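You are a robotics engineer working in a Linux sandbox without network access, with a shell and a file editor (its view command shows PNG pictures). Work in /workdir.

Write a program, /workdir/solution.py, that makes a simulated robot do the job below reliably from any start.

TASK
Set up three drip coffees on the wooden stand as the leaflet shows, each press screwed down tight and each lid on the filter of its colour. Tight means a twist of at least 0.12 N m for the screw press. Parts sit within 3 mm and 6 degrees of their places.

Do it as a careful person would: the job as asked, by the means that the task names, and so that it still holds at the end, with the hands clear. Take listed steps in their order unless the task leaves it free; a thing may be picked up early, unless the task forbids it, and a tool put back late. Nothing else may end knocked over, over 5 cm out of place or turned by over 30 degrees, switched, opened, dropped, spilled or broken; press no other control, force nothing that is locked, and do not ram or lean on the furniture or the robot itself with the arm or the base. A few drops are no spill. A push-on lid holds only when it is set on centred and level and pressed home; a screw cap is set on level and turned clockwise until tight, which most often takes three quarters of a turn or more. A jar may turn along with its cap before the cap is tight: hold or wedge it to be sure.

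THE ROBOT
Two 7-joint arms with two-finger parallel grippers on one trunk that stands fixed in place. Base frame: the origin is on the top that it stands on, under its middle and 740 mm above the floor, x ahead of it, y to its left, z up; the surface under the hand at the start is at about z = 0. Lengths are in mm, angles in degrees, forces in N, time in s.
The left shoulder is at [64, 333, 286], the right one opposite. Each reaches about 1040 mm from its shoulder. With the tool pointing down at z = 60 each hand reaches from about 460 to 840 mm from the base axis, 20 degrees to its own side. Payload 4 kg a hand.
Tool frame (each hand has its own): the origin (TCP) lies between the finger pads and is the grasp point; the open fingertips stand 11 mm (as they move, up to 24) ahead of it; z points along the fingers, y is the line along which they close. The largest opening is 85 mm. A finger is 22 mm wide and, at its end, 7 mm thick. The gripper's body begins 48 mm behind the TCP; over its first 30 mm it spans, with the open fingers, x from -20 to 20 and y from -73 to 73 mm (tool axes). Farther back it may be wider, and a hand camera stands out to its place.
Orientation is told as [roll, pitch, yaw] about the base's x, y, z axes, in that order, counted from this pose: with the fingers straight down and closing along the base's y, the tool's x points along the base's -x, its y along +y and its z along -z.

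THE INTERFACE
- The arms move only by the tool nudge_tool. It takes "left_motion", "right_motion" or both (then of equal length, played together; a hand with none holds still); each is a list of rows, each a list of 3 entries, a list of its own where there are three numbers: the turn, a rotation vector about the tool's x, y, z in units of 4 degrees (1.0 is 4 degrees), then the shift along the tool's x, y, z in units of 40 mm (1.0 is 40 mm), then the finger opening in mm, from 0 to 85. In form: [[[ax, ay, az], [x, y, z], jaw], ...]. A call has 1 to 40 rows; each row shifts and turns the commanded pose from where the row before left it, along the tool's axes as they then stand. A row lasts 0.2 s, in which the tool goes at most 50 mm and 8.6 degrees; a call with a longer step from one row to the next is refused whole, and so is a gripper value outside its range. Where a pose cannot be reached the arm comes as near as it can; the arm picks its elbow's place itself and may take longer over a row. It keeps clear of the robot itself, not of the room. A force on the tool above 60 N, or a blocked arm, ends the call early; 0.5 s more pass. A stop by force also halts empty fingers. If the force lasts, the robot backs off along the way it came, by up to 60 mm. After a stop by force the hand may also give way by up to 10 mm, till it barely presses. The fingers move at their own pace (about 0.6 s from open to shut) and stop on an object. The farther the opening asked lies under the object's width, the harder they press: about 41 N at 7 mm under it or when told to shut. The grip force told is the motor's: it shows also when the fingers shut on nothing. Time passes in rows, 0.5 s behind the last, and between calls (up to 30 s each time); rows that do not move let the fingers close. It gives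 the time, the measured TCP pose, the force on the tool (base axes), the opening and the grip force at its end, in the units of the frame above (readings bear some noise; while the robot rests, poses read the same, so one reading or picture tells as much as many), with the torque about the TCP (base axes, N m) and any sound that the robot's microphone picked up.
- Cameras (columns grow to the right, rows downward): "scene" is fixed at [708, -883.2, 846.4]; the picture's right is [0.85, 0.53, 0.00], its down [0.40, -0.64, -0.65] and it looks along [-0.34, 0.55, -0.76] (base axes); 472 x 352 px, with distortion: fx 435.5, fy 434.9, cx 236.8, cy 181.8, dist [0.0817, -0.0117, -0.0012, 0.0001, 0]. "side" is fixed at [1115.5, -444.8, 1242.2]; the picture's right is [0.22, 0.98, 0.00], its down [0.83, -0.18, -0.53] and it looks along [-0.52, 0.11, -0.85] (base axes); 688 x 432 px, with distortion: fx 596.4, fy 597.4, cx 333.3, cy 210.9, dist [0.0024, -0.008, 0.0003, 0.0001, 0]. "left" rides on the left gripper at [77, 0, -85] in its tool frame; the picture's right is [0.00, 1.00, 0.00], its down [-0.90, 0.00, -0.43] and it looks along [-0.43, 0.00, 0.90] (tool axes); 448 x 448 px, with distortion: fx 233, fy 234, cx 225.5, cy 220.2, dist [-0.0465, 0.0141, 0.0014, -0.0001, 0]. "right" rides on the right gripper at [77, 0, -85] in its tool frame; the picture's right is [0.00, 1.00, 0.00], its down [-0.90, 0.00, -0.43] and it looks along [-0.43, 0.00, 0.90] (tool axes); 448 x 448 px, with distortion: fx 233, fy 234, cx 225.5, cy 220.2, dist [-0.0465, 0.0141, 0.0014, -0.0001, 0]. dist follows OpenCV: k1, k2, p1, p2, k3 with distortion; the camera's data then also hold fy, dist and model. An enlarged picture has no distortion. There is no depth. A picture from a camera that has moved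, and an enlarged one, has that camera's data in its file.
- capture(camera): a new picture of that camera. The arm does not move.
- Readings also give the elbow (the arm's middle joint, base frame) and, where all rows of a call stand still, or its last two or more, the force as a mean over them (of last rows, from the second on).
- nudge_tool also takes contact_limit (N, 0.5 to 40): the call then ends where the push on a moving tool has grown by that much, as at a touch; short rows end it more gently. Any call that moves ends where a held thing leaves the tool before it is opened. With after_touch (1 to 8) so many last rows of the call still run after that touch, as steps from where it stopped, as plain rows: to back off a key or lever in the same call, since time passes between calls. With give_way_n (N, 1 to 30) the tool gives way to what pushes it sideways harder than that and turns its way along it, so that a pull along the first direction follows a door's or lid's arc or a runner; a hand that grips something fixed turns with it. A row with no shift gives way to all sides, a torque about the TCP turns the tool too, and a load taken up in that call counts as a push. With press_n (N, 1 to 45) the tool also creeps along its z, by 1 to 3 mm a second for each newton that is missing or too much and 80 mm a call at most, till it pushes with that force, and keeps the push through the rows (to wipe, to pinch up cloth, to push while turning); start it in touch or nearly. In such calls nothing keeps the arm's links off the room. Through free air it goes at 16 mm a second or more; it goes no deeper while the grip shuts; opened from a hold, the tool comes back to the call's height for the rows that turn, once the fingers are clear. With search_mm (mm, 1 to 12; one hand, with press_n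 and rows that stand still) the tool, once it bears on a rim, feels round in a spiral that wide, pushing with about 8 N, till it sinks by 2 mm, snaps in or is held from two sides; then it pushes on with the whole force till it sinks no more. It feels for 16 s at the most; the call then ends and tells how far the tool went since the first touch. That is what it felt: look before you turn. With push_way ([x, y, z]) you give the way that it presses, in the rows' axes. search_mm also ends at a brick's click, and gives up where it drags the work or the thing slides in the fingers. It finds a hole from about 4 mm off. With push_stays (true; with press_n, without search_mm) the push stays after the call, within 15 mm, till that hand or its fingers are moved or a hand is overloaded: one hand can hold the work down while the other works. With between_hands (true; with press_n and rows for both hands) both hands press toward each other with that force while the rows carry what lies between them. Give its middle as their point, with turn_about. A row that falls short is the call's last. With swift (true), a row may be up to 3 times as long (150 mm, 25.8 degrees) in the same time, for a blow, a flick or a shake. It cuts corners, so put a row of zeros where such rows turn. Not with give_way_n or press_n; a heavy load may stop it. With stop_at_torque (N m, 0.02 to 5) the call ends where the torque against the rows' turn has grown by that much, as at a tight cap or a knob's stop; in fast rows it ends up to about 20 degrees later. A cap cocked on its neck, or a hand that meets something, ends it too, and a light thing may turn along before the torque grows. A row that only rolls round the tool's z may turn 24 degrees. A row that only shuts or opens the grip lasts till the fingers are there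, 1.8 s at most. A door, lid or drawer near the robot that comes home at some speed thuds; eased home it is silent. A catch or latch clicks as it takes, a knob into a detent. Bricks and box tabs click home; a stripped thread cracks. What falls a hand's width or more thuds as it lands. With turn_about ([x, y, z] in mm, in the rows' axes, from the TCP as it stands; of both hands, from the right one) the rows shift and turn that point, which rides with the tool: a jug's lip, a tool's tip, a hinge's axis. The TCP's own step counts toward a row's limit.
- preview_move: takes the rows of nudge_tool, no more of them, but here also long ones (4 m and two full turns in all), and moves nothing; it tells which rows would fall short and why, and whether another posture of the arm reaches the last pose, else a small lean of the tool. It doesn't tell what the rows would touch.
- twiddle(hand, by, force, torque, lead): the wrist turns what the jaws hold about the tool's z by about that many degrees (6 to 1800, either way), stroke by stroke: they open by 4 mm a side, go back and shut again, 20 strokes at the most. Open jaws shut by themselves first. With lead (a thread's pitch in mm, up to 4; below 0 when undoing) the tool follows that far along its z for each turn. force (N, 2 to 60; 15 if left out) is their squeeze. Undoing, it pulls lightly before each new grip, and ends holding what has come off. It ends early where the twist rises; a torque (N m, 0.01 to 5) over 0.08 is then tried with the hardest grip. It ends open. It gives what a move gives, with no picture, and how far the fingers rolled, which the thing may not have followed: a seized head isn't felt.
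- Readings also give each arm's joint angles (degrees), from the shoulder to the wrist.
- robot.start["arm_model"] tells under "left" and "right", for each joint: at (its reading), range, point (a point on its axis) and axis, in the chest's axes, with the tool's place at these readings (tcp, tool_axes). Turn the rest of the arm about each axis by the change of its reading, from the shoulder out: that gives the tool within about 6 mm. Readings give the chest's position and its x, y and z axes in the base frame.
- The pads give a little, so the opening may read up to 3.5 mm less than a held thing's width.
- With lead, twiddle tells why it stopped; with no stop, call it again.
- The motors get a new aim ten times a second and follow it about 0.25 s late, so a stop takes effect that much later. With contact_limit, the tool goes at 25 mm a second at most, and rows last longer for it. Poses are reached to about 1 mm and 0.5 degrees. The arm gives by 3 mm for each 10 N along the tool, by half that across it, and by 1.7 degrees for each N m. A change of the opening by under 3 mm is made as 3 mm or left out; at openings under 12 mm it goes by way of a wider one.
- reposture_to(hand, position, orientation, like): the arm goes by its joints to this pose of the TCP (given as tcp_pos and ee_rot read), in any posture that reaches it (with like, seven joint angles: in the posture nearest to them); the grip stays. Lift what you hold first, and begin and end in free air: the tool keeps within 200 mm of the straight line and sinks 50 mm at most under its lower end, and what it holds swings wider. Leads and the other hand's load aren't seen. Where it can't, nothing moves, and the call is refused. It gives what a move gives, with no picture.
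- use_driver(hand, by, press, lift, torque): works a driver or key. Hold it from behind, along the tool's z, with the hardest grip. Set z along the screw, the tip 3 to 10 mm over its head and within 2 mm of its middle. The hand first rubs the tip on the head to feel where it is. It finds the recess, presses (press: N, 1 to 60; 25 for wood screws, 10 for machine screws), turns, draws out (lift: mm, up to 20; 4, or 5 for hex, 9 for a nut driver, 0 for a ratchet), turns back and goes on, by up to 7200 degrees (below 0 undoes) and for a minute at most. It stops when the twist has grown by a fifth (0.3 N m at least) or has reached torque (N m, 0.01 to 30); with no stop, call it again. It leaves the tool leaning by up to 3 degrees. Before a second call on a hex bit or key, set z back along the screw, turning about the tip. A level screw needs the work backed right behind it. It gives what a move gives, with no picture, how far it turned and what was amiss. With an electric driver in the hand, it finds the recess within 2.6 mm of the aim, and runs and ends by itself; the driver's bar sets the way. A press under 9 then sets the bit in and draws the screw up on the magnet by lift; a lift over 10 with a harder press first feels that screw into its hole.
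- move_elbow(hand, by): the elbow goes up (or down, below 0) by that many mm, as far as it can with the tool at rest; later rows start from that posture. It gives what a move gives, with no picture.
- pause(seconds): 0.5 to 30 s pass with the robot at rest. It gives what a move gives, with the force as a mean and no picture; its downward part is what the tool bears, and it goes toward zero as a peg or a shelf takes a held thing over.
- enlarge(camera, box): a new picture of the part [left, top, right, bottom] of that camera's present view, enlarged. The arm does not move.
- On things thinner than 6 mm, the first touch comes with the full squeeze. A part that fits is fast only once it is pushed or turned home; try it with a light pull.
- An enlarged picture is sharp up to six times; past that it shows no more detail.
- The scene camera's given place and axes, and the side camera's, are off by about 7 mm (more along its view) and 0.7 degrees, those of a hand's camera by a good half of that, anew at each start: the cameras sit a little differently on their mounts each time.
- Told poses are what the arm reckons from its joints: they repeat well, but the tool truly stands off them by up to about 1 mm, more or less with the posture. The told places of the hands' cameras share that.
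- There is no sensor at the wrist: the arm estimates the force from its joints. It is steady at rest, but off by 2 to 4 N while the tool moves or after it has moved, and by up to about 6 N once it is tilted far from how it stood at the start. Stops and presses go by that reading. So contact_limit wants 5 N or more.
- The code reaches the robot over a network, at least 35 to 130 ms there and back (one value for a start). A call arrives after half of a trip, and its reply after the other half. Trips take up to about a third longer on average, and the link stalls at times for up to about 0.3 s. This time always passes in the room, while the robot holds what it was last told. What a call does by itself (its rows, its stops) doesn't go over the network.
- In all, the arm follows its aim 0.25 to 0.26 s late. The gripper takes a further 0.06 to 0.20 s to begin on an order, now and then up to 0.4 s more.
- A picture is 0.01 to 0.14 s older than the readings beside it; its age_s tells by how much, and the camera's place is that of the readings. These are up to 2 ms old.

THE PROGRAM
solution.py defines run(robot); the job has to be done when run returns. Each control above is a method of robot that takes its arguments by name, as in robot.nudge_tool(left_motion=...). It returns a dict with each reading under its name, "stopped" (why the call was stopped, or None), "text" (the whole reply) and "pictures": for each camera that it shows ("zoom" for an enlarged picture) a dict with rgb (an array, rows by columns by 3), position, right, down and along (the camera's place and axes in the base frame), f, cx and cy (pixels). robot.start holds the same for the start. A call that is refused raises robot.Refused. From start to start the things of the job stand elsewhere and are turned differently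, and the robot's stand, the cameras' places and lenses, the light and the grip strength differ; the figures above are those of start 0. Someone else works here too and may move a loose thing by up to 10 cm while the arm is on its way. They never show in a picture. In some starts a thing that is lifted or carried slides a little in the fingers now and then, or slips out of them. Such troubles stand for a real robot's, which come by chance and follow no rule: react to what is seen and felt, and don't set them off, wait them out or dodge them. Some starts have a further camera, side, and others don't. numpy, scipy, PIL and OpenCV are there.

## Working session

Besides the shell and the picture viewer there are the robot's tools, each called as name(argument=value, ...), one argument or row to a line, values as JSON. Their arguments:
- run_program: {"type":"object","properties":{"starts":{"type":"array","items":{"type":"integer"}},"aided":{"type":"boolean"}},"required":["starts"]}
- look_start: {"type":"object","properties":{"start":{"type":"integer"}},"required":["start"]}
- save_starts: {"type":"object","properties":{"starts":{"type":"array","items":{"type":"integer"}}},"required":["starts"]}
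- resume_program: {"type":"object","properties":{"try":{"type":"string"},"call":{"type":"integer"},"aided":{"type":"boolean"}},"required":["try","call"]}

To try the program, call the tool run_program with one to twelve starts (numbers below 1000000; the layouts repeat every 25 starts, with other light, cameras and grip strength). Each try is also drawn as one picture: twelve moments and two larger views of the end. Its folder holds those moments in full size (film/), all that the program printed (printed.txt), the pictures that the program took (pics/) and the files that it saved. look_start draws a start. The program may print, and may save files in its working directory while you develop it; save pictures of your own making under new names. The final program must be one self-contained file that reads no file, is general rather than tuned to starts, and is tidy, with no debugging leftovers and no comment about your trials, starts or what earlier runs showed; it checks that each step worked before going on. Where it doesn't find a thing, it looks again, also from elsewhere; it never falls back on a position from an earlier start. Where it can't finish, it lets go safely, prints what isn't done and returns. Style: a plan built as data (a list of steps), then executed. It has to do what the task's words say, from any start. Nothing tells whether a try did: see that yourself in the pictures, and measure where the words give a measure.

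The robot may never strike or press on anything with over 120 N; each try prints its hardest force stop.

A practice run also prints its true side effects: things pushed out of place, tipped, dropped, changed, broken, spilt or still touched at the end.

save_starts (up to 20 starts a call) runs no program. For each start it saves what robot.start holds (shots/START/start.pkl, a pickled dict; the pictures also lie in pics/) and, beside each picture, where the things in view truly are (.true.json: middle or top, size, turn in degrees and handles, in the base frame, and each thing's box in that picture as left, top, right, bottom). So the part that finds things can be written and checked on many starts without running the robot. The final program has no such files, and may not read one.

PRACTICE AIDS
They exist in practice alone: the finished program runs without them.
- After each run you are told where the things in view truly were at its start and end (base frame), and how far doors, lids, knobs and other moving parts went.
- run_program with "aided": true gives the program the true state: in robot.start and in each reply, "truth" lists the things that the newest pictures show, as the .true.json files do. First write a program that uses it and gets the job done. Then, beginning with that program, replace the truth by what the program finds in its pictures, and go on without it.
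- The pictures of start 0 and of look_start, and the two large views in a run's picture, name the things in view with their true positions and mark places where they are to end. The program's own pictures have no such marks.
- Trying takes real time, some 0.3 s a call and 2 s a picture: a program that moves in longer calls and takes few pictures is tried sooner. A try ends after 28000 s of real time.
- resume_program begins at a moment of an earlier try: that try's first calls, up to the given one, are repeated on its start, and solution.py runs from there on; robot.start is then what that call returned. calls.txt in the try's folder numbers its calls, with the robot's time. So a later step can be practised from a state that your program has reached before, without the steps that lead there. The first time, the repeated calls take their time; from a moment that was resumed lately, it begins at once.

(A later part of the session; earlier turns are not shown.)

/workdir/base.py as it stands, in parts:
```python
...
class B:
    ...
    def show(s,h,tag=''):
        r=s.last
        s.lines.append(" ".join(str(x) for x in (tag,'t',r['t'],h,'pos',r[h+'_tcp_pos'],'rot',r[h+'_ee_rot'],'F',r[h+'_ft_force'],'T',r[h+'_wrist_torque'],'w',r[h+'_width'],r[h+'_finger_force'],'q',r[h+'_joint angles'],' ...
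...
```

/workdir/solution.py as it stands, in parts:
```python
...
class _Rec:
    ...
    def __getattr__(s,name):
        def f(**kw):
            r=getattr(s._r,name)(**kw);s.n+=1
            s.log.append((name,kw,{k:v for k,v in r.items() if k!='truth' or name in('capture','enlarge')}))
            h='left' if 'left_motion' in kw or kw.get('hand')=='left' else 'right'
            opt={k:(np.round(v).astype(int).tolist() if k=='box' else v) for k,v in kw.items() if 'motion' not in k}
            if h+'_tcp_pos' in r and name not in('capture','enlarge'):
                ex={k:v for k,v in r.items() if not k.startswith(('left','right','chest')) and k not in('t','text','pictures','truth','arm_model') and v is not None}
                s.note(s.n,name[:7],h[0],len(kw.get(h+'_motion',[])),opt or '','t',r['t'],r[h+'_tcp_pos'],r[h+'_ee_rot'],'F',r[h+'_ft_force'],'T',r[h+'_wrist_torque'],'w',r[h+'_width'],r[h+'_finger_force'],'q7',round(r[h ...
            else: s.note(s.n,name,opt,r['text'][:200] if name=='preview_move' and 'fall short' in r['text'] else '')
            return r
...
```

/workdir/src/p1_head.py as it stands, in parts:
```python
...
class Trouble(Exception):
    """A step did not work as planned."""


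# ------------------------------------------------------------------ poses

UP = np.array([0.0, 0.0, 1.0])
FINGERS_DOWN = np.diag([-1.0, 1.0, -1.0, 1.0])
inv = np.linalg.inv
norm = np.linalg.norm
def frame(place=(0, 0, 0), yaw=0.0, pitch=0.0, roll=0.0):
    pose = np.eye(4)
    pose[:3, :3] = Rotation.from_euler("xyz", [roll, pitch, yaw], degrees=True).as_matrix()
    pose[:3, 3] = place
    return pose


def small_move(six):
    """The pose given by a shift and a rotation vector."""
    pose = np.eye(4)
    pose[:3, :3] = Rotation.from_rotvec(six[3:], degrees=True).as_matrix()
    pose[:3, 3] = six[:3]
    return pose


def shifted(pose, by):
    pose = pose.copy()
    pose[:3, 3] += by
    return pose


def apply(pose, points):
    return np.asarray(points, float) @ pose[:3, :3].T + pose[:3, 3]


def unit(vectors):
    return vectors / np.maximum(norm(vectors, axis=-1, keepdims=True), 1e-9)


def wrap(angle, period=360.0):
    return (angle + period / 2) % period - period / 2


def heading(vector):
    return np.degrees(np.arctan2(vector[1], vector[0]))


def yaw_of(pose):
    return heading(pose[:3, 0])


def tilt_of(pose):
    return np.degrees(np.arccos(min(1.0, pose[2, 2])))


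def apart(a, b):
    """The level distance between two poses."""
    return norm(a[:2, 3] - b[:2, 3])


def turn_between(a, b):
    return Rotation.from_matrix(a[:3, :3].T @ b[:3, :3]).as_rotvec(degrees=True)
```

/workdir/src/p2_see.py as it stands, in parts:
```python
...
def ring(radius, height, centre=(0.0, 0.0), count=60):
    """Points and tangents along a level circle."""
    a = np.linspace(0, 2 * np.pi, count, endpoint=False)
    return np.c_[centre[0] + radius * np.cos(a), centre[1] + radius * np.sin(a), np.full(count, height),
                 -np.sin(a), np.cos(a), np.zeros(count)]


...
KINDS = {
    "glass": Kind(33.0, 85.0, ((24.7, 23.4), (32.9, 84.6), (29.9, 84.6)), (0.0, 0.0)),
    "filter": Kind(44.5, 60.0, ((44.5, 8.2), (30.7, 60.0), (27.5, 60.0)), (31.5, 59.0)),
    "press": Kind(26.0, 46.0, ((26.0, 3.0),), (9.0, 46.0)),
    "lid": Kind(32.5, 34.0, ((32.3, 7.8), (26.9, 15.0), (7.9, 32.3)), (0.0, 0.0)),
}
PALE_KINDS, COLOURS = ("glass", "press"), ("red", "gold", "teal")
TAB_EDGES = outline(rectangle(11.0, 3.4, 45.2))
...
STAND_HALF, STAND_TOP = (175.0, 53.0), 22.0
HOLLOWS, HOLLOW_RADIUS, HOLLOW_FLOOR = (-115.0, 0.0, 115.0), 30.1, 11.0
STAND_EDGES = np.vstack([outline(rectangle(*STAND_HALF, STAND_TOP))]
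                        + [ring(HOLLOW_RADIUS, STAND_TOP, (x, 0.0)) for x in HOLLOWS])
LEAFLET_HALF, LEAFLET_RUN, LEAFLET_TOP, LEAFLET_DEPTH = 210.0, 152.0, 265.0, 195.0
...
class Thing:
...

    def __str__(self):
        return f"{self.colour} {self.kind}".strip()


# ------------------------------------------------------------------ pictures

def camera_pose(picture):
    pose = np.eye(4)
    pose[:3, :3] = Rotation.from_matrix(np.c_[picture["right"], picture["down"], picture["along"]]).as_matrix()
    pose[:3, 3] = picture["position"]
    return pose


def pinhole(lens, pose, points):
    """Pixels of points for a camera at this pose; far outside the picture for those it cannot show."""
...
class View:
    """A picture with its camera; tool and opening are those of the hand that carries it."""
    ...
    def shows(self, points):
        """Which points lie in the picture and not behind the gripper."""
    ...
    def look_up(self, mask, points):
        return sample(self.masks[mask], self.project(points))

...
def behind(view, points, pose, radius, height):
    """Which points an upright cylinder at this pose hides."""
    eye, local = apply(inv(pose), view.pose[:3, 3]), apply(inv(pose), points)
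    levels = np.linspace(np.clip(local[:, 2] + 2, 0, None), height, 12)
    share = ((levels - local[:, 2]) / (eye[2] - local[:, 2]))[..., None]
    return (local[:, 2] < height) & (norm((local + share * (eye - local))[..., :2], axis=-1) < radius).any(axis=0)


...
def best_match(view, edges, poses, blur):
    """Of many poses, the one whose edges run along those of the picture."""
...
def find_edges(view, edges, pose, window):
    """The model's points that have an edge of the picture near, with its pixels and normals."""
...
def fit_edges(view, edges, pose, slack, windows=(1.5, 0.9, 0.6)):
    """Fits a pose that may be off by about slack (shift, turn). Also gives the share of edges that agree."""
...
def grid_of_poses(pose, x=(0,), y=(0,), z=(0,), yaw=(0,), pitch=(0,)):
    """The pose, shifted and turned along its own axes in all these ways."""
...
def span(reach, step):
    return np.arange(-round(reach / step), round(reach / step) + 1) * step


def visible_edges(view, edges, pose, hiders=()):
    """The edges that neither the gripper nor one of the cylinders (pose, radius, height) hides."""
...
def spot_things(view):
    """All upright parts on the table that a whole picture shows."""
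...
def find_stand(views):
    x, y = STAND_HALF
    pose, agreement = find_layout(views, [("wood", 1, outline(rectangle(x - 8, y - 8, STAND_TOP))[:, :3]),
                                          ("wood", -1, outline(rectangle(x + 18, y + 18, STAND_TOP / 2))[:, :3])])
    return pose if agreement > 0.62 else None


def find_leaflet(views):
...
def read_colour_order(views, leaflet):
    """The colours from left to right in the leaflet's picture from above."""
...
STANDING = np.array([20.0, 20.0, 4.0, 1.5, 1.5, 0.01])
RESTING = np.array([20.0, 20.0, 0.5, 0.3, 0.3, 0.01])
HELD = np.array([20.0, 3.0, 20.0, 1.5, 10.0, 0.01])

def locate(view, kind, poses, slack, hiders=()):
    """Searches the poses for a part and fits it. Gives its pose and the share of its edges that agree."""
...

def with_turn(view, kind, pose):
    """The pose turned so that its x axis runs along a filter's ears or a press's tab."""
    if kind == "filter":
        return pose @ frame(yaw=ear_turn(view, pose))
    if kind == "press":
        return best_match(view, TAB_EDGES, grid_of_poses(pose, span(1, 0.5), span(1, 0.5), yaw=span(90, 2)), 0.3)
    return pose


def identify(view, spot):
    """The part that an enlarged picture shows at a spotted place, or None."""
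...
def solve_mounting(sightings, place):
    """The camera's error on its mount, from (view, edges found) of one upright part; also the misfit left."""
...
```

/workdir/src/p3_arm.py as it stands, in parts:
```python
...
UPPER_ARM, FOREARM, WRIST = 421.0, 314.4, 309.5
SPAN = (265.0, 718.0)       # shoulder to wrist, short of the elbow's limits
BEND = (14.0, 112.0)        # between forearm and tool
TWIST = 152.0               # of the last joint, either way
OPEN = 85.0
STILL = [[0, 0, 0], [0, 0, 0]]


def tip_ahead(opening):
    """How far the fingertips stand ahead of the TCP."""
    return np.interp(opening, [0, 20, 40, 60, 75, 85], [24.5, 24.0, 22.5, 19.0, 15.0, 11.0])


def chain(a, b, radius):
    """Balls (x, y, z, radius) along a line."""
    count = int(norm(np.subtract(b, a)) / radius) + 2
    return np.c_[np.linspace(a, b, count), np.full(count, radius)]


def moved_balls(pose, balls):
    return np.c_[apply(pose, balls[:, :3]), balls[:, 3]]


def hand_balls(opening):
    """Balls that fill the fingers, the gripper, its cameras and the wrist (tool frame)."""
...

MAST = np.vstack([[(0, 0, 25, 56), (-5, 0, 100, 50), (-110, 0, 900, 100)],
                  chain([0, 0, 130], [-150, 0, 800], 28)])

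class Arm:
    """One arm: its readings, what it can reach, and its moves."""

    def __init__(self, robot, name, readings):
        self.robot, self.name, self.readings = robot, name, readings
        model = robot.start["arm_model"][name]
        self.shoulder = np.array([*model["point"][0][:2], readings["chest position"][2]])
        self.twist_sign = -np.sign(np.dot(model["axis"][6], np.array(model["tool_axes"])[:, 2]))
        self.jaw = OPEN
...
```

View /workdir/tmp/a.png

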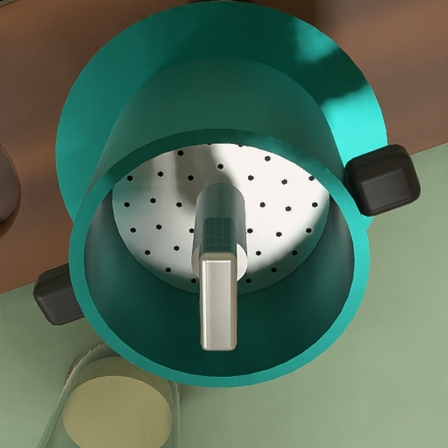

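```bash
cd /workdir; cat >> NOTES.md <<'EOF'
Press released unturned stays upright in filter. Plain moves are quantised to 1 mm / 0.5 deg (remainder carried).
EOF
python3 - <<'EOF'
import re
s=open('src/p3_arm.py').read()
head=s[:s.index('class Arm:')]
head=head.replace('STILL = [[0, 0, 0], [0, 0, 0]]\n','GIVE = 0.42                 # mm that a push of 1 N puts between the aim and the tool\nSTILL = [[0, 0, 0], [0, 0, 0]]\n')
body='''def tool_pose(place, yaw, pitch=0.0):
    """The fingers point down; with a positive pitch their tips lean to the camera's side."""
    return frame(place, yaw, pitch) @ FINGERS_DOWN


def line(start, goal):
    """Poses along a straight way."""
    shift, swing = goal[:3, 3] - start[:3, 3], turn_between(start, goal)
    count = int(max(norm(shift) / 30, norm(swing) / 7)) + 1
    return [shifted(start @ small_move(np.r_[0, 0, 0, swing * share]), shift * share)
            for share in np.arange(1, count + 1) / count]


class Arm:
    """One arm: its readings, its camera, what it can reach, and its moves."""

    def __init__(self, robot, name, readings):
        self.robot, self.name, self.readings = robot, name, readings
        model = robot.start["arm_model"][name]
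        self.shoulder = np.array([*model["point"][0][:2], readings["chest position"][2]])
        self.twist_sign = -np.sign(np.dot(model["axis"][6], np.array(model["tool_axes"])[:, 2]))
        self.lens = robot.start["pictures"][name]
        self.mount, self.correction = inv(self.pose) @ camera_pose(self.lens), np.eye(4)
        self.aim, self.jaw, self.load = self.pose, OPEN, None
        self.rest = self.resting(REST_BEARINGS[name][-1])

    def reading(self, what):
        return np.array(self.readings[f"{self.name}_{what}"], float)

    @property
    def pose(self):
        return frame(self.reading("tcp_pos"), *self.reading("ee_rot")[::-1]) @ FINGERS_DOWN

    # what it sees

    def view(self, picture):
        return View(picture, self.correction, camera_pose(picture) @ inv(self.mount), float(self.reading("width")))

    def look(self):
        return self.view(self.call("capture", camera=self.name)["pictures"][self.name])

    def zoom(self, points):
        """An enlarged picture of these points."""
        pixels = pinhole(self.lens, self.pose @ self.mount @ self.correction, points)
        size = np.array(self.lens["rgb"].shape[1::-1])
        half = int(np.clip(np.ptp(pixels, axis=0).max(), size.min() / 6, size.min()) / 2)
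        middle = np.clip((pixels.min(axis=0) + pixels.max(axis=0)) / 2, half, size - half).astype(int)
        box = np.r_[middle - half, middle + half].tolist()
        return self.view(self.call("enlarge", camera=self.name, box=box)["pictures"]["zoom"])

    # what it can reach

    def polar(self, pose):
        """Bearing and radius of the wrist, height of the TCP, twist, pitch and roll of a pose."""
        wrist = pose[:3, 3] - WRIST * pose[:3, 2] - self.shoulder
        roll, pitch, yaw = Rotation.from_matrix((pose @ FINGERS_DOWN)[:3, :3]).as_euler("xyz", degrees=True)
        bearing = heading(wrist)
        return np.array([bearing, norm(wrist[:2]), pose[2, 3], wrap(yaw - bearing - 180), pitch, roll])

    def from_polar(self, bearing, radius, height, twist=0.0, pitch=0.0, roll=0.0):
        """The pose with these values, drawn in or pushed out as far as the arm needs."""
        pose = frame((0, 0, height), bearing + twist + 180, pitch, roll) @ FINGERS_DOWN
        rise = height - WRIST * pose[2, 2] - self.shoulder[2]
        radius = np.clip(radius, *np.sqrt(np.maximum(np.square(SPAN) - rise ** 2, 1.0)) + [0.01, -0.01])
        way = np.array([np.cos(np.radians(bearing)), np.sin(np.radians(bearing))])
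        pose[:2, 3] = self.shoulder[:2] + radius * way + WRIST * pose[:2, 2]
        return pose

    def raised(self, pose, by):
        return self.from_polar(*self.polar(pose) + [0, 0, by, 0, 0, 0])

    def resting(self, bearing):
        return self.from_polar(bearing, 290, 370)

    def over(self, place, twist=0.0):
        """The upright pose at a place; with no twist the camera is on the far side."""
        return tool_pose(place, heading(place - self.shoulder) + 180 + twist)

    def posture(self, pose):
        """Elbow, wrist and strain with the elbow up; a strain over 1 is out of reach."""
        wrist = pose[:3, 3] - WRIST * pose[:3, 2]
        reach, way = norm(wrist - self.shoulder), unit(wrist - self.shoulder)
        along = np.clip((UPPER_ARM ** 2 - FOREARM ** 2 + reach ** 2) / (2 * reach), -UPPER_ARM, UPPER_ARM)
        elbow = self.shoulder + along * way + np.sqrt(UPPER_ARM ** 2 - along ** 2) * unit(UP - way * way[2])
        forearm = pose[:3, :3].T @ unit(wrist - elbow)
        bend = np.degrees(np.arccos(np.clip(forearm[2], -1, 1)))
        strain = max(abs(2 * reach - sum(SPAN)) / np.ptp(SPAN), abs(2 * bend - sum(BEND)) / np.ptp(BEND),
                     abs(heading(forearm)) / TWIST, abs(heading(way)) / 150)
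        return elbow, wrist, strain

    def column(self):
        return chain(self.shoulder * [1, 1, 0], self.shoulder, 50)

    def links(self, pose):
        elbow, wrist, _ = self.posture(pose)
        return np.vstack([chain(self.shoulder + 60 * UP, elbow, 52), chain(elbow, wrist, 50)])

    def balls(self, pose):
        return np.vstack([self.column(), self.links(pose), moved_balls(pose, hand_balls(OPEN))])

    def sweep(self, goal, height, pull=0.0):
        """Poses that rise to a height, swing round the shoulder and sink to the goal."""
        first, last = self.polar(self.pose), self.polar(goal)
        felt = self.twist_sign * self.reading("joint angles")[6]
        first[3] = felt + wrap(first[3] - felt)
        corners = [first, first.copy(), (first + last) / 2, last.copy(), last]
        for corner in corners[1:4]:
            corner[2] = max(height, first[2], last[2])
        corners[2][1] -= pull
        path = []
        for a, b in zip(corners, corners[1:]):
            arc = np.radians(b[0] - a[0]) * max(a[1], b[1])
            count = int(max(norm([arc, *(b - a)[1:3]]) / 30, norm((b - a)[3:]) / 7)) + 1
            if norm(b - a) > 1:
                path += [self.from_polar(*values) for values in np.linspace(a, b, count + 1)[1:]]
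        return path[:-1] + [goal]

    def can_follow(self, path):
        rows = self.rows(path[:-1:len(path) // 39 + 1] + path[-1:], step=1e4, turn=1e4)
        return "fall short" not in self.robot.preview_move(**{f"{self.name}_motion": rows})["text"]

    # its moves

    def rows(self, path, step=45.0, turn=8.0):
        rows, here = [], self.aim
        for goal in path:
            shift, swing = goal[:3, 3] - here[:3, 3], turn_between(here, goal)
            count = int(max(norm(shift) / step, norm(swing) / turn)) + 1
            axes, each = here[:3, :3], Rotation.from_rotvec(swing / count, degrees=True).as_matrix()
            for _ in range(count):
                rows.append([list(swing / count / 4), list(axes.T @ shift / count / 40), self.jaw])
                axes = axes @ each
            here = goal
        return rows

    def call(self, control, **arguments):
        reply = getattr(self.robot, control)(**arguments)
        self.readings.update(reply)
        return reply

    def play(self, rows, goal, **options):
        """Runs rows that lead to a goal; returns why they stopped early, or None."""
        for at in range(0, len(rows), 40):
            stopped = self.call("nudge_tool", **{f"{self.name}_motion": rows[at:at + 40]}, **options)["stopped"]
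            if stopped:
                break
        # Rows count from the arm's own aim, which the readings follow only to within a step of its motors.
        miss = np.r_[apply(inv(goal), self.pose[:3, 3]), turn_between(goal, self.pose)]
        arrived = not stopped and abs(miss).max() < 1.2
        self.aim = goal @ small_move(0.3 * miss) if arrived else self.pose
        return stopped

    def move(self, *path):
        """Moves through free air."""
        stopped = self.play(self.rows(path) + [STILL + [self.jaw]], path[-1])
        if stopped:
            raise Trouble(f"the {self.name} arm was stopped: {stopped}")

    def settle(self, goal):
        """Moves to a near pose, as exactly as the motors can."""
        for _ in range(3):
            self.move(goal)
            if norm(self.pose[:3, 3] - goal[:3, 3]) < 0.7 and norm(turn_between(self.pose, goal)) < 0.5:
                return
        if norm(self.pose[:3, 3] - goal[:3, 3]) > 2.0:
            raise Trouble(f"the {self.name} arm does not reach its aim")

    def feel(self, goal, step):
        """Moves gently till the goal or a touch; says whether it touched."""
        return bool(self.play(self.rows([goal], step), goal, contact_limit=7))

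    def set_jaw(self, opening):
        self.jaw = float(opening)
        self.play([STILL + [self.jaw]], self.aim)
        return float(self.reading("width"))

    def lift_elbow(self):
        """Brings back an elbow that has wandered to the side."""
        if norm(self.reading("elbow") - self.posture(self.pose)[0]) > 120:
            self.call("move_elbow", hand=self.name, by=300)

'''
head=head.replace('MAST = np.vstack','REST_BEARINGS = {"right": (-70, -35), "left": (70, 35, 0, -20)}\nMAST = np.vstack')
open('src/p3_arm.py','w').write(head+body)

s=open('src/p2_see.py').read()
s=s.replace('''    def __str__(self):
        return f"{self.colour} {self.kind}".strip()
''','''    def __str__(self):
        return f"{self.colour} {self.kind}".strip()

    @property
    def body(self):
        """The cylinder round it."""
        return self.pose, KINDS[self.kind].radius, KINDS[self.kind].height


def hull(pose, radius, height, margin=0.0):
    """Points round a cylinder."""
    return apply(pose, np.vstack([ring(radius + margin, level, count=16)[:, :3] for level in (0, height)]))
''')
open('src/p2_see.py','w').write(s)
EOF
cat > src/p4_job.py <<'EOF'

# ------------------------------------------------------------------ the room

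class Room:
    """What is known of the things on the table."""

    def __init__(self):
        self.stand = self.leaflet = self.wall = None
        self.things = []

    def clearance(self, balls, spare=()):
        """The least gap between some balls and all but the spared things."""
        points = balls[:, :3]
        gaps = [points[:, 2]]
        for pose, radius, height in (thing.body for thing in self.things if thing not in spare):
            local = points - pose[:3, 3]
            gaps.append(np.hypot(np.maximum(norm(local[:, :2], axis=1) - radius, 0), np.maximum(local[:, 2] - height, 0)))
        if self.stand is not None:
            gaps.append(norm(np.maximum(abs(apply(inv(self.stand), points)) - [*STAND_HALF, STAND_TOP], 0), axis=1))
        if self.leaflet is not None:
            x, y, z = apply(inv(self.leaflet), points).T
            before = (z * LEAFLET_RUN - y * LEAFLET_TOP) / np.hypot(LEAFLET_RUN, LEAFLET_TOP)
            gaps += [np.max([abs(x) - LEAFLET_HALF, z - LEAFLET_TOP, before], axis=0) - 10, self.wall - y]
        return (np.min(gaps, axis=0) - balls[:, 3]).min()

    def is_taken(self, pose):
        """Whether the stand, the leaflet or a known thing is at this place of the table."""
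        if self.stand is not None and np.all(abs((inv(self.stand) @ pose)[:2, 3]) < STAND_HALF):
            return True
        if self.leaflet is not None:
            x, y = (inv(self.leaflet) @ pose)[:2, 3]
            if y > LEAFLET_DEPTH or y > 0 and abs(x) < LEAFLET_HALF:
                return True
        return any(apart(thing.pose, pose) < 35 for thing in self.things)

    def bodies(self, *spare):
        return [thing.body for thing in self.things if thing not in spare]

    def loose(self, kind, colour):
        return [thing for thing in self.things if (thing.kind, thing.colour, thing.placed) == (kind, colour, False)]

    def is_complete(self):
        names = [(thing.kind, thing.colour) for thing in self.things]
        return all(names.count((kind, "")) >= 3 if kind in PALE_KINDS else all((kind, c) in names for c in COLOURS)
                   for kind in KINDS)

    def add(self, thing):
        if thing.colour:
            self.things = [old for old in self.things if old not in self.loose(thing.kind, thing.colour)]
        self.things.append(thing)


def gap_between(balls, others):
    return (norm(balls[:, None, :3] - others[:, :3], axis=2) - balls[:, 3:] - others[:, 3]).min()


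# ------------------------------------------------------------------ grips and seats

@dataclass(frozen=True)
class Grip:
    width: float
    opening: float      # on the way to and from the part
    height: float       # at which the fingers cross the part's axis
    floor: float        # the fingertips stay above this height
    turns: tuple        # of the hand, from the part's x axis

    def hold(self, pitch):
        """The tool's pose in the frame of the part, before any turn."""
        lean = np.radians(abs(pitch))
        bite = (self.height - self.floor - 11 * np.sin(lean)) / np.cos(lean)
        return tool_pose((0, 0, self.height), 0, pitch) @ frame((0, 0, bite - tip_ahead(self.width)))


ANY_TURN = tuple(range(0, 360, 15))
GRIPS = {
    "glass": [Grip(65.3, OPEN, 80.0, 54.0, ANY_TURN)],
    "filter": [Grip(59.6, OPEN, 47.0, 26.0, tuple(turn for turn in ANY_TURN if abs(wrap(turn, 180)) <= 30))],
    "press": [Grip(6.8, 20.0, 39.5, 32.0, (0, 180)), Grip(21.8, 30.0, 39.5, 32.0, (90, 270))],
    "lid": [Grip(15.6, 36.0, 28.5, 22.0, ANY_TURN)],
}
PITCHES = (0, 8, -8, 15, -15, 22, 29)
HOVER = 45.0


@dataclass(frozen=True)
class Seat:
    below: str          # what a part goes on or into
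    height: float       # of the part's foot over the table
    depth: float        # of the part's foot under the mouth that takes it


SEATS = {"glass": Seat("stand", 10.2, 11.8), "filter": Seat("glass", 89.0, 6.0),
         "press": Seat("filter", 116.0, 33.0), "lid": Seat("filter", 143.0, 6.0)}
THREAD_TURNS, THREAD_LENGTH = 6, 6.6
LIGHT_PUSH, FIRM_PUSH, HARDEST_PUSH = 10.0, 35.0, 44.0
TIGHT = 0.12


@dataclass
class Load:
    """A part in the fingers, or one that is to be taken."""
    thing: Thing
    grip: Grip
    hold: np.ndarray    # the tool in the frame of the part
    turn: float         # of the hand, from the part's x axis

    @property
    def grasp(self):
        return self.thing.pose @ frame(yaw=self.turn) @ self.hold

    @property
    def balls(self):
        shape = KINDS[self.thing.kind]
        rims = [ring(shape.radius - 10, level, count=12)[:, :3] for level in (10, shape.height / 2, shape.height - 10)]
        return moved_balls(inv(self.hold), np.c_[np.vstack(rims), np.full(36, 12.0)])


def level(pose, height):
    return frame((*pose[:2, 3], height), yaw_of(pose))


# ------------------------------------------------------------------ the job

VIEWPOINTS = (      # hand, bearing, radius, height, twist, pitch
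    ("left", -45, 300, 360, 0, 15), ("left", -62, 470, 340, 0, 10), ("right", 30, 380, 340, 0, 10),
    ("right", -15, 470, 340, 0, 15), ("right", 15, 560, 340, 0, 18), ("right", -35, 300, 360, 0, 15),
    ("left", -28, 470, 340, 0, 10), ("right", 70, 330, 340, 0, 0), ("left", -85, 330, 340, 0, 0),
    ("left", -20, 600, 340, 0, 10), ("right", -40, 520, 340, 0, 5), ("right", 0, 660, 300, 0, 10),
    ("right", 45, 560, 340, 0, 10), ("right", 0, 280, 300, 0, -10), ("left", -45, 280, 300, 0, -10))


class Job:
    def __init__(self, robot):
        readings = dict(robot.start)
        self.arms = {name: Arm(robot, name, readings) for name in ("right", "left")}
        self.room = Room()
        self.colours = None
        self.stacks = [{} for _ in HOLLOWS]
        self.doubted = []

    # getting about

    def other(self, arm):
        return next(one for one in self.arms.values() if one is not arm)

    def gap(self, arm, pose, spare=(), opening=OPEN, load=None, beside=None):
        """How clear the arm is at a pose, with the other arm at rest or beside it; below 0 if out of reach."""
        if arm.posture(pose)[2] > 1.001:
            return -np.inf
        other = self.other(arm)
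        hand = moved_balls(pose, np.vstack([hand_balls(opening), load.balls]) if load else hand_balls(opening))
        balls = np.vstack([hand, arm.links(pose)])
        robot = np.vstack([MAST, other.balls(other.rest if beside is None else beside)])
        return min(self.room.clearance(balls, spare), gap_between(balls, robot) - 10, gap_between(hand, arm.column()) - 10)

    def gap_now(self, arm, pose):
        opening = arm.load.grip.width if arm.load else arm.jaw
        return self.gap(arm, pose, (), opening, arm.load, self.other(arm).pose)

    def travel(self, arm, goal):
        """Takes an arm to a pose by the first way that is clear."""
        arm.lift_elbow()
        start = arm.pose
        ways = [line(start, goal)] if apart(start, goal) < 200 and norm(turn_between(start, goal)) < 45 else []
        lowest = 200 if self.room.is_complete() else 340
        ways += [arm.sweep(goal, lowest + rise, pull) for pull in (0, 120, 240) for rise in (0, 60, 130, 200)]
        need = np.clip(min(self.gap_now(arm, start), self.gap_now(arm, goal)) - 3, -10, 20)
        for path in ways:
            if all(self.gap_now(arm, pose) >= need for pose in path) and arm.can_follow(path):
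                return arm.move(*path)
        raise Trouble(f"the {arm.name} arm finds no clear way")

    def park(self, arm):
        if norm(arm.pose[:3, 3] - arm.rest[:3, 3]) > 10:
            self.travel(arm, arm.rest)

    def visit(self, arm, poses):
        """Takes an arm to the first of these poses that is clear, with the other arm out of the way."""
        self.park(self.other(arm))
        pose = next((pose for pose in poses if self.gap_now(arm, pose) > 12), None)
        if pose is None:
            raise Trouble(f"the {arm.name} arm has no room to look from")
        self.travel(arm, pose)

    def hover_over(self, arm, place):
        self.visit(arm, (arm.over(place + rise * UP, twist) for rise in (0, 50) for twist in (0, 45, -45, 90, -90)))

    # looking

    def look_round(self, arm, view):
        """Notes new things in a whole picture, and forgets those that have left."""
        for thing in [thing for thing in self.room.things if not thing.placed]:
            points = apply(thing.pose, ring(18, KINDS[thing.kind].rings[0][1], count=24)[:, :3])
            if view.shows(points).all() and view.look_up("table", points).mean() > 0.85:
                self.room.things.remove(thing)
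        for spot in sorted(spot_things(view), key=lambda spot: -spot.score):
            if not self.room.is_taken(spot.pose) and view.shows(spot.pose[:3, 3]):
                thing = identify(arm.zoom(hull(*spot.body, 14)), spot)
                if thing and not self.room.is_taken(thing.pose):
                    self.room.add(thing)

    def measure(self, arm, thing, reach, slack=STANDING):
        """A thing's pose from an enlarged picture; it has to be within reach of where it is expected."""
        view = arm.zoom(hull(*thing.body, reach + 4))
        hiders = [body for body in self.room.bodies(thing) if apart(body[0], thing.pose) > 20]
        if arm.load:
            hiders.append((arm.pose @ inv(arm.load.hold), KINDS[arm.load.thing.kind].radius + 3, 30))
        steps = span(reach, 1)
        pose, agreement = locate(view, thing.kind, grid_of_poses(thing.pose, steps, steps, span(4, 2)), slack, hiders)
        if agreement < 0.55:
            raise Missing(f"the {thing} is not where it was", thing)
        return view, pose

    def survey(self):
        """Looks over the table till the stand, the leaflet and all parts are known."""
        room, views = self.room, [arm.view(arm.lens) for arm in self.arms.values()]
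        for name, *values in VIEWPOINTS:
            arm = self.arms[name]
            arm.jaw = OPEN
            try:
                self.visit(arm, [arm.from_polar(*values)])
            except Trouble:
                continue
            views.append(arm.look())
            if room.stand is None and len(views) > 3:
                room.stand = find_stand(views)
            if self.colours is None:
                self.read_leaflet(views)
            self.look_round(arm, views[-1])
            if room.stand is not None and self.colours and room.is_complete():
                return
        if room.stand is None or self.colours is None:
            raise Trouble("the stand or the leaflet is not to be seen")

    def read_leaflet(self, views):
        leaflet = find_leaflet(views)
        if leaflet is None:
            return
        self.colours, self.room.leaflet = read_colour_order(views, leaflet), leaflet
        self.room.wall = max(LEAFLET_DEPTH + 30, *(apply(inv(leaflet), arm.shoulder)[1] + 90 for arm in self.arms.values()))
        for arm in self.arms.values():
            poses = map(arm.resting, REST_BEARINGS[arm.name])
            arm.rest = next((pose for pose in poses if self.room.clearance(arm.balls(pose)[8:]) > 30), arm.rest)

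    def calibrate(self, name):
        """Finds how a hand camera sits on its mount, from views of one part from several sides."""
        arm = self.arms[name]

        def poses_over(thing):
            top = thing.pose[:3, 3] + (KINDS[thing.kind].height + 50) * UP
            poses = [arm.over(top, -100), arm.over(top + 110 * UP), arm.over(top + 40 * UP) @ frame((-85, 0, 0)),
                     arm.over(top), arm.over(top, 100)]
            clear = ([shifted(pose, rise * UP) for rise in (0, 30, 60)] for pose in poses)
            return [next((pose for pose in column if self.gap(arm, pose) > 15), None) for column in clear]

        things = [thing for thing in self.room.things if thing.colour and not thing.placed]
        things.sort(key=lambda thing: (self.doubted.count(thing), thing.kind != "filter",
                                       abs(norm((thing.pose[:3, 3] - arm.shoulder)[:2]) - 400)))
        thing = next((thing for thing in things if all(pose is not None for pose in poses_over(thing))), None)
        if thing is None:
            raise Trouble(f"the {name} camera has no part to look at")
        self.doubted.append(thing)
        sightings = []
        for pose in poses_over(thing):
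            self.visit(arm, [pose])
            view, seen = self.measure(arm, thing, 15)
            edges = visible_edges(view, KINDS[thing.kind].edges, seen, [(seen, *KINDS[thing.kind].core)])
            sightings.append((view, find_edges(view, edges, seen, 0.6)))
        correction, left_over = solve_mounting(sightings, thing.pose[:2, 3])
        if left_over > 0.45:
            raise Trouble(f"the {name} camera's views do not agree")
        arm.correction = correction

    def find_front(self):
        """Measures the stand and turns its frame so that the label lies on the side of -y."""
        arm, room = self.arms["right"], self.room
        self.hover_over(arm, room.stand[:3, 3] + 230 * UP)
        view = arm.look()
        edges = visible_edges(view, STAND_EDGES, room.stand, room.bodies())
        rough = best_match(view, edges[::2], grid_of_poses(room.stand, span(20, 2), span(20, 2), yaw=span(6, 1)), 1.2)
        pose, agreement = fit_edges(view, edges, rough, np.array([20, 20, 0.5, 0.1, 0.1, 5]), (4, 2.5, 2.5))
        if agreement < 0.45:
            room.stand = None
            self.survey()
            raise Trouble("the stand is not where it was")
        sides = sorted((level(pose, 0) @ frame(yaw=turn) for turn in (0, 180)),
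                       key=lambda side: abs(wrap(yaw_of(side) - yaw_of(room.leaflet))))
        room.stand = sides[0]
        for stand in sides:
            if self.shows_label(arm, stand):
                room.stand = stand
                return
        raise Trouble("the stand's label is not to be seen")

    def shows_label(self, arm, stand):
        x, z = np.meshgrid(span(45, 1.5), span(5, 2.5) + STAND_TOP / 2)
        face = apply(stand, np.c_[x.ravel(), np.full(x.size, -STAND_HALF[1] - 1), z.ravel()])
        poses = (stand @ tool_pose((along, -STAND_HALF[1] - out, 200), 90 + turn)
                 for turn in (0, 40, -40, 80, -80) for out in (60, 90) for along in (0, 60, -60))
        poses = [pose for pose in poses if self.gap(arm, pose) > 15]
        for pose in poses[::len(poses) // 3 + 1]:
            self.visit(arm, [pose])
            view = arm.zoom(face)
            shown = view.shows(face) & ~np.any([behind(view, face, *body) for body in self.room.bodies()], axis=0)
            if shown.mean() > 0.4:
                return view.look_up("pale", face[shown]).mean() > 0.35
        return False

    # moving parts

    def seat_of(self, kind, slot):
        below = self.stacks[slot].get(SEATS[kind].below)
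        return level(below.pose if below else self.room.stand @ frame((HOLLOWS[slot], 0, 0)), SEATS[kind].height)

    def ease(self, arm, pose, load, spare, rise):
        """How well a hand gets down to a grasp and up again; None if it does not."""
        gap = min(self.gap(arm, shifted(pose, up * UP), spare, load.grip.opening) for up in (0, rise))
        return min(gap, 25) - 40 * arm.posture(pose)[2] ** 3 if gap > 3 else None

    def best_delivery(self, arm, load, slot):
        """The ease and the yaw of the best way to set a part in its place."""
        kind = load.thing.kind
        seat, spare = self.seat_of(kind, slot)[:3, 3], [load.thing, *self.stacks[slot].values()]
        eases = [(self.ease(arm, frame(seat, yaw) @ load.hold, load, spare, SEATS[kind].depth + 30), yaw)
                 for yaw in ANY_TURN]
        return max(((ease, yaw) for ease, yaw in eases if ease is not None), default=None)

    def choose(self, things, slot):
        """The best hand, part and grasp for a place on the stand."""
        options = []
        for pitch in PITCHES:
            for arm, grip in itertools.product(self.arms.values(), GRIPS[things[0].kind]):
                hold = grip.hold(pitch)
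                delivery = self.best_delivery(arm, Load(things[0], grip, hold, 0), slot)
                for thing, turn in itertools.product(things if delivery else (), grip.turns):
                    load = Load(thing, grip, hold, turn)
                    spare = [near for near in self.room.things if apart(near.pose, thing.pose) < 20]
                    ease = self.ease(arm, load.grasp, load, spare, HOVER + 10)
                    if ease is not None:
                        cost = 1.5 * abs(pitch) + 8 * (arm.name == "left") + 15 * GRIPS[thing.kind].index(grip)
                        options.append((ease + delivery[0] - cost + 25 * (thing.pose[2, 3] > 0), arm, load))
            if options and max(option[0] for option in options) > 30 - 1.5 * abs(pitch):
                break
        if not options:
            raise Trouble(f"no hand gets at the {things[0]}")
        return max(options, key=lambda option: option[0])[1:]

    def take(self, arm, load):
        thing = load.thing
        arm.jaw = OPEN
        self.visit(arm, [arm.raised(load.grasp, rise) for rise in (120, 170)])
        self.look_round(arm, arm.look())
        for reach in (12, 4):
            view, pose = self.measure(arm, thing, reach)
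            thing.pose = level(with_turn(view, thing.kind, pose), thing.pose[2, 3])
            spare = [near for near in self.room.things if apart(near.pose, thing.pose) < 20]
            if thing not in spare or self.ease(arm, load.grasp, load, spare, HOVER) is None:
                raise Trouble(f"the {thing} needs another grasp")
            arm.jaw = load.grip.opening if reach == 4 else OPEN
            self.travel(arm, shifted(load.grasp, HOVER * UP))
        if arm.feel(load.grasp, 5):
            raise Trouble(f"the fingers met something on their way to the {thing}")
        if abs(arm.set_jaw(0) - load.grip.width) > 3:
            arm.set_jaw(load.grip.opening)
            raise Trouble(f"the fingers did not get the {thing}")
        self.room.things.remove(thing)
        arm.load = load
        arm.move(shifted(arm.aim, (HOVER + 10) * UP))

    def measure_load(self, arm):
        """Looks at how the part sits in the fingers."""
        load = arm.load
        thing = Thing(load.thing.kind, load.thing.colour, arm.pose @ inv(load.hold))
        view = arm.zoom(hull(*thing.body, 10))
        pivot = frame((0, 0, load.grip.height))
        poses = grid_of_poses(thing.pose @ pivot, x=span(8, 1), z=span(10, 1), pitch=span(16, 2)) @ inv(pivot)
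        pose, agreement = locate(view, thing.kind, poses, HELD)
        if agreement < 0.5:
            raise Trouble(f"the {thing} does not show in the fingers")
        load.hold = inv(pose) @ view.tool

    def measure_seat(self, arm, slot, yaw):
        """Looks past the held part at what it is to go on."""
        load, kind = arm.load, arm.load.thing.kind
        seat = self.seat_of(kind, slot)
        mouth = seat[:3, 3] + (SEATS[kind].depth + load.hold[2, 3]) * UP
        self.visit(arm, (tool_pose(mouth + rise * UP, yaw + turn) @ frame((-88, 0, 0))
                         for turn in (0, 30, -30, 60, -60, 90, -90) for rise in (25, 60, 100)))
        below = self.stacks[slot].get(SEATS[kind].below)
        if below:
            below.pose = level(self.measure(arm, below, 5)[1], below.pose[2, 3])
            return self.seat_of(kind, slot)
        hollow = level(seat, 0)
        view = arm.zoom(hull(hollow, HOLLOW_RADIUS, STAND_TOP, 12))
        hiders = [*self.room.bodies(), (arm.pose @ inv(load.hold), *load.thing.body[1:])]
        edges = visible_edges(view, ring(HOLLOW_RADIUS, STAND_TOP), hollow, hiders)
        rough = best_match(view, edges, grid_of_poses(hollow, span(6, 0.5), span(6, 0.5)), 0.5)
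        hollow, agreement = fit_edges(view, edges, rough, RESTING)
        if agreement < 0.4:
            raise Trouble("the hollow is not where it was")
        return level(hollow, SEATS[kind].height)

    def let_go(self, arm):
        """Opens the fingers and lifts the hand clear."""
        load, arm.load = arm.load, None
        load.thing.pose = arm.pose @ inv(load.hold)
        self.room.things.append(load.thing)
        arm.set_jaw(load.grip.opening)
        arm.move(shifted(arm.aim, HOVER * UP))
        arm.set_jaw(OPEN)

    def deliver(self, arm, slot):
        load, thing = arm.load, arm.load.thing
        delivery = self.best_delivery(arm, load, slot)
        if delivery is None:
            raise Trouble(f"the {thing} cannot be brought to its place")
        seat = frame(self.measure_seat(arm, slot, delivery[1])[:3, 3], delivery[1])
        depth = SEATS[thing.kind].depth
        self.travel(arm, shifted(seat @ load.hold, (depth + 25) * UP))
        self.measure_load(arm)
        arm.settle(shifted(seat @ load.hold, (depth + 6) * UP))
        arm.feel(shifted(seat @ load.hold, -2 * UP), 2)
        if (arm.pose @ inv(load.hold))[2, 3] > seat[2, 3] + 2:
            raise Trouble(f"the {thing} caught on its way in")
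        self.let_go(arm)
        thing.pose = level(seat, seat[2, 3])
        self.check_seated(arm, thing, seat)
        thing.placed = True
        self.stacks[slot][thing.kind] = thing

    def check_seated(self, arm, thing, seat):
        if thing.kind == "press":
            pose = find_tab(arm.zoom(hull(*thing.body, 6)), thing.pose)
        else:
            pose = self.measure(arm, thing, 6, TILTED)[1]
        thing.pose = level(pose, seat[2, 3])
        if apart(pose, seat) > 2.8 or abs(pose[2, 3] - seat[2, 3]) > 2.8 or tilt_of(pose) > 4:
            raise Trouble(f"the {thing} does not sit right")

    def set_in_place(self, kind, slot):
        """Brings a part to its place on the stand."""
        arm = next((arm for arm in self.arms.values() if arm.load), None)
        if arm is None:
            colour = "" if kind in PALE_KINDS else self.colours[slot]
            if not self.room.loose(kind, colour):
                self.survey()
            if not self.room.loose(kind, colour):
                raise Trouble(f"no loose {kind} is to be seen")
            arm, load = self.choose(self.room.loose(kind, colour), slot)
            self.take(arm, load)
        self.deliver(arm, slot)

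    def screw_down(self, slot):
        """Screws a press down, makes sure of its twist, and leaves the filter's ears along the stand."""
        arm, press, cup = self.arms["right"], self.stacks[slot]["press"], self.stacks[slot]["filter"]
        arm.jaw = OPEN
        self.hover_over(arm, cup.pose[:3, 3] + 130 * UP)
        view, pose = self.measure(arm, cup, 5)
        cup.pose = level(pose, cup.pose[2, 3])
        press.pose = find_tab(view, level(pose, press.pose[2, 3]))
        driver = Driver(arm, press, cup)
        self.travel(arm, shifted(driver.grasp(), HOVER * UP))
        try:
            driver.run_down()
            driver.tighten()
            driver.align(yaw_of(self.room.stand))
        finally:
            driver.let_go()

    def inspect(self, slot):
        """Checks a finished coffee from above."""
        arm, stack = self.arms["right"], self.stacks[slot]
        arm.jaw = OPEN
        self.hover_over(arm, stack["lid"].pose[:3, 3] + 100 * UP)
        stack["lid"].placed = False
        if not self.room.loose("lid", stack["lid"].colour):
            return
        self.check_seated(arm, stack["lid"], self.seat_of("lid", slot))
        stack["lid"].placed = True

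    def clear_hands(self):
        for arm in self.arms.values():
            self.park(arm)

    # after trouble

    def recover(self, trouble):
        """Gets the hands up and clear, and brings what is known up to date."""
        for arm in self.arms.values():
            lost = arm.load and abs(arm.reading("width") - arm.load.grip.width) > 4
            if lost:
                arm.set_jaw(arm.load.grip.opening)
                arm.load = None
            if self.gap_now(arm, arm.pose) < 15 or lost:
                arm.move(arm.raised(arm.pose, 60))
            if lost:
                arm.set_jaw(OPEN)
                self.look_round(arm, arm.look())
        if isinstance(trouble, Missing) and not trouble.args[1].placed and trouble.args[1] in self.room.things:
            self.room.things.remove(trouble.args[1])
            for arm in self.arms.values():
                if apart(arm.pose, trouble.args[1].pose) < 150 and not arm.load:
                    self.visit(arm, [arm.raised(arm.pose, max(220 - arm.pose[2, 3], 0))])
                    self.look_round(arm, arm.look())

    def put_back(self):
        """Sets down what a hand still holds where it came from."""
        for arm in self.arms.values():
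            if arm.load:
                self.travel(arm, shifted(arm.load.grasp, (HOVER + 10) * UP))
                arm.feel(shifted(arm.load.grasp, -2 * UP), 3)
                self.let_go(arm)


class Driver:
    """Turns a press by its tab, stroke by stroke.

    The push on the press holds the filter down on its glass. At the thread's end the filter
    slides round with the press, so the push sets the twist and the thread cannot strip.
    """
    GRIP = GRIPS["press"][0]

    def __init__(self, arm, press, cup):
        self.arm, self.press, self.cup = arm, press, cup
        self.last_yaw = yaw_of(arm.over(cup.pose[:3, 3], -90) @ FINGERS_DOWN)
        self.push, self.gripped, self.idle = 0.0, False, []

    def stroke_left(self):
        """How far the tab can be turned till the stroke's end."""
        return (yaw_of(self.press.pose) - self.last_yaw - 5) % 180 + 5

    def grasp(self):
        place = (*self.cup.pose[:2, 3], max(self.press.pose[2, 3], SEATS["press"].height - THREAD_LENGTH))
        return frame(place, self.last_yaw + self.stroke_left()) @ self.GRIP.hold(0)

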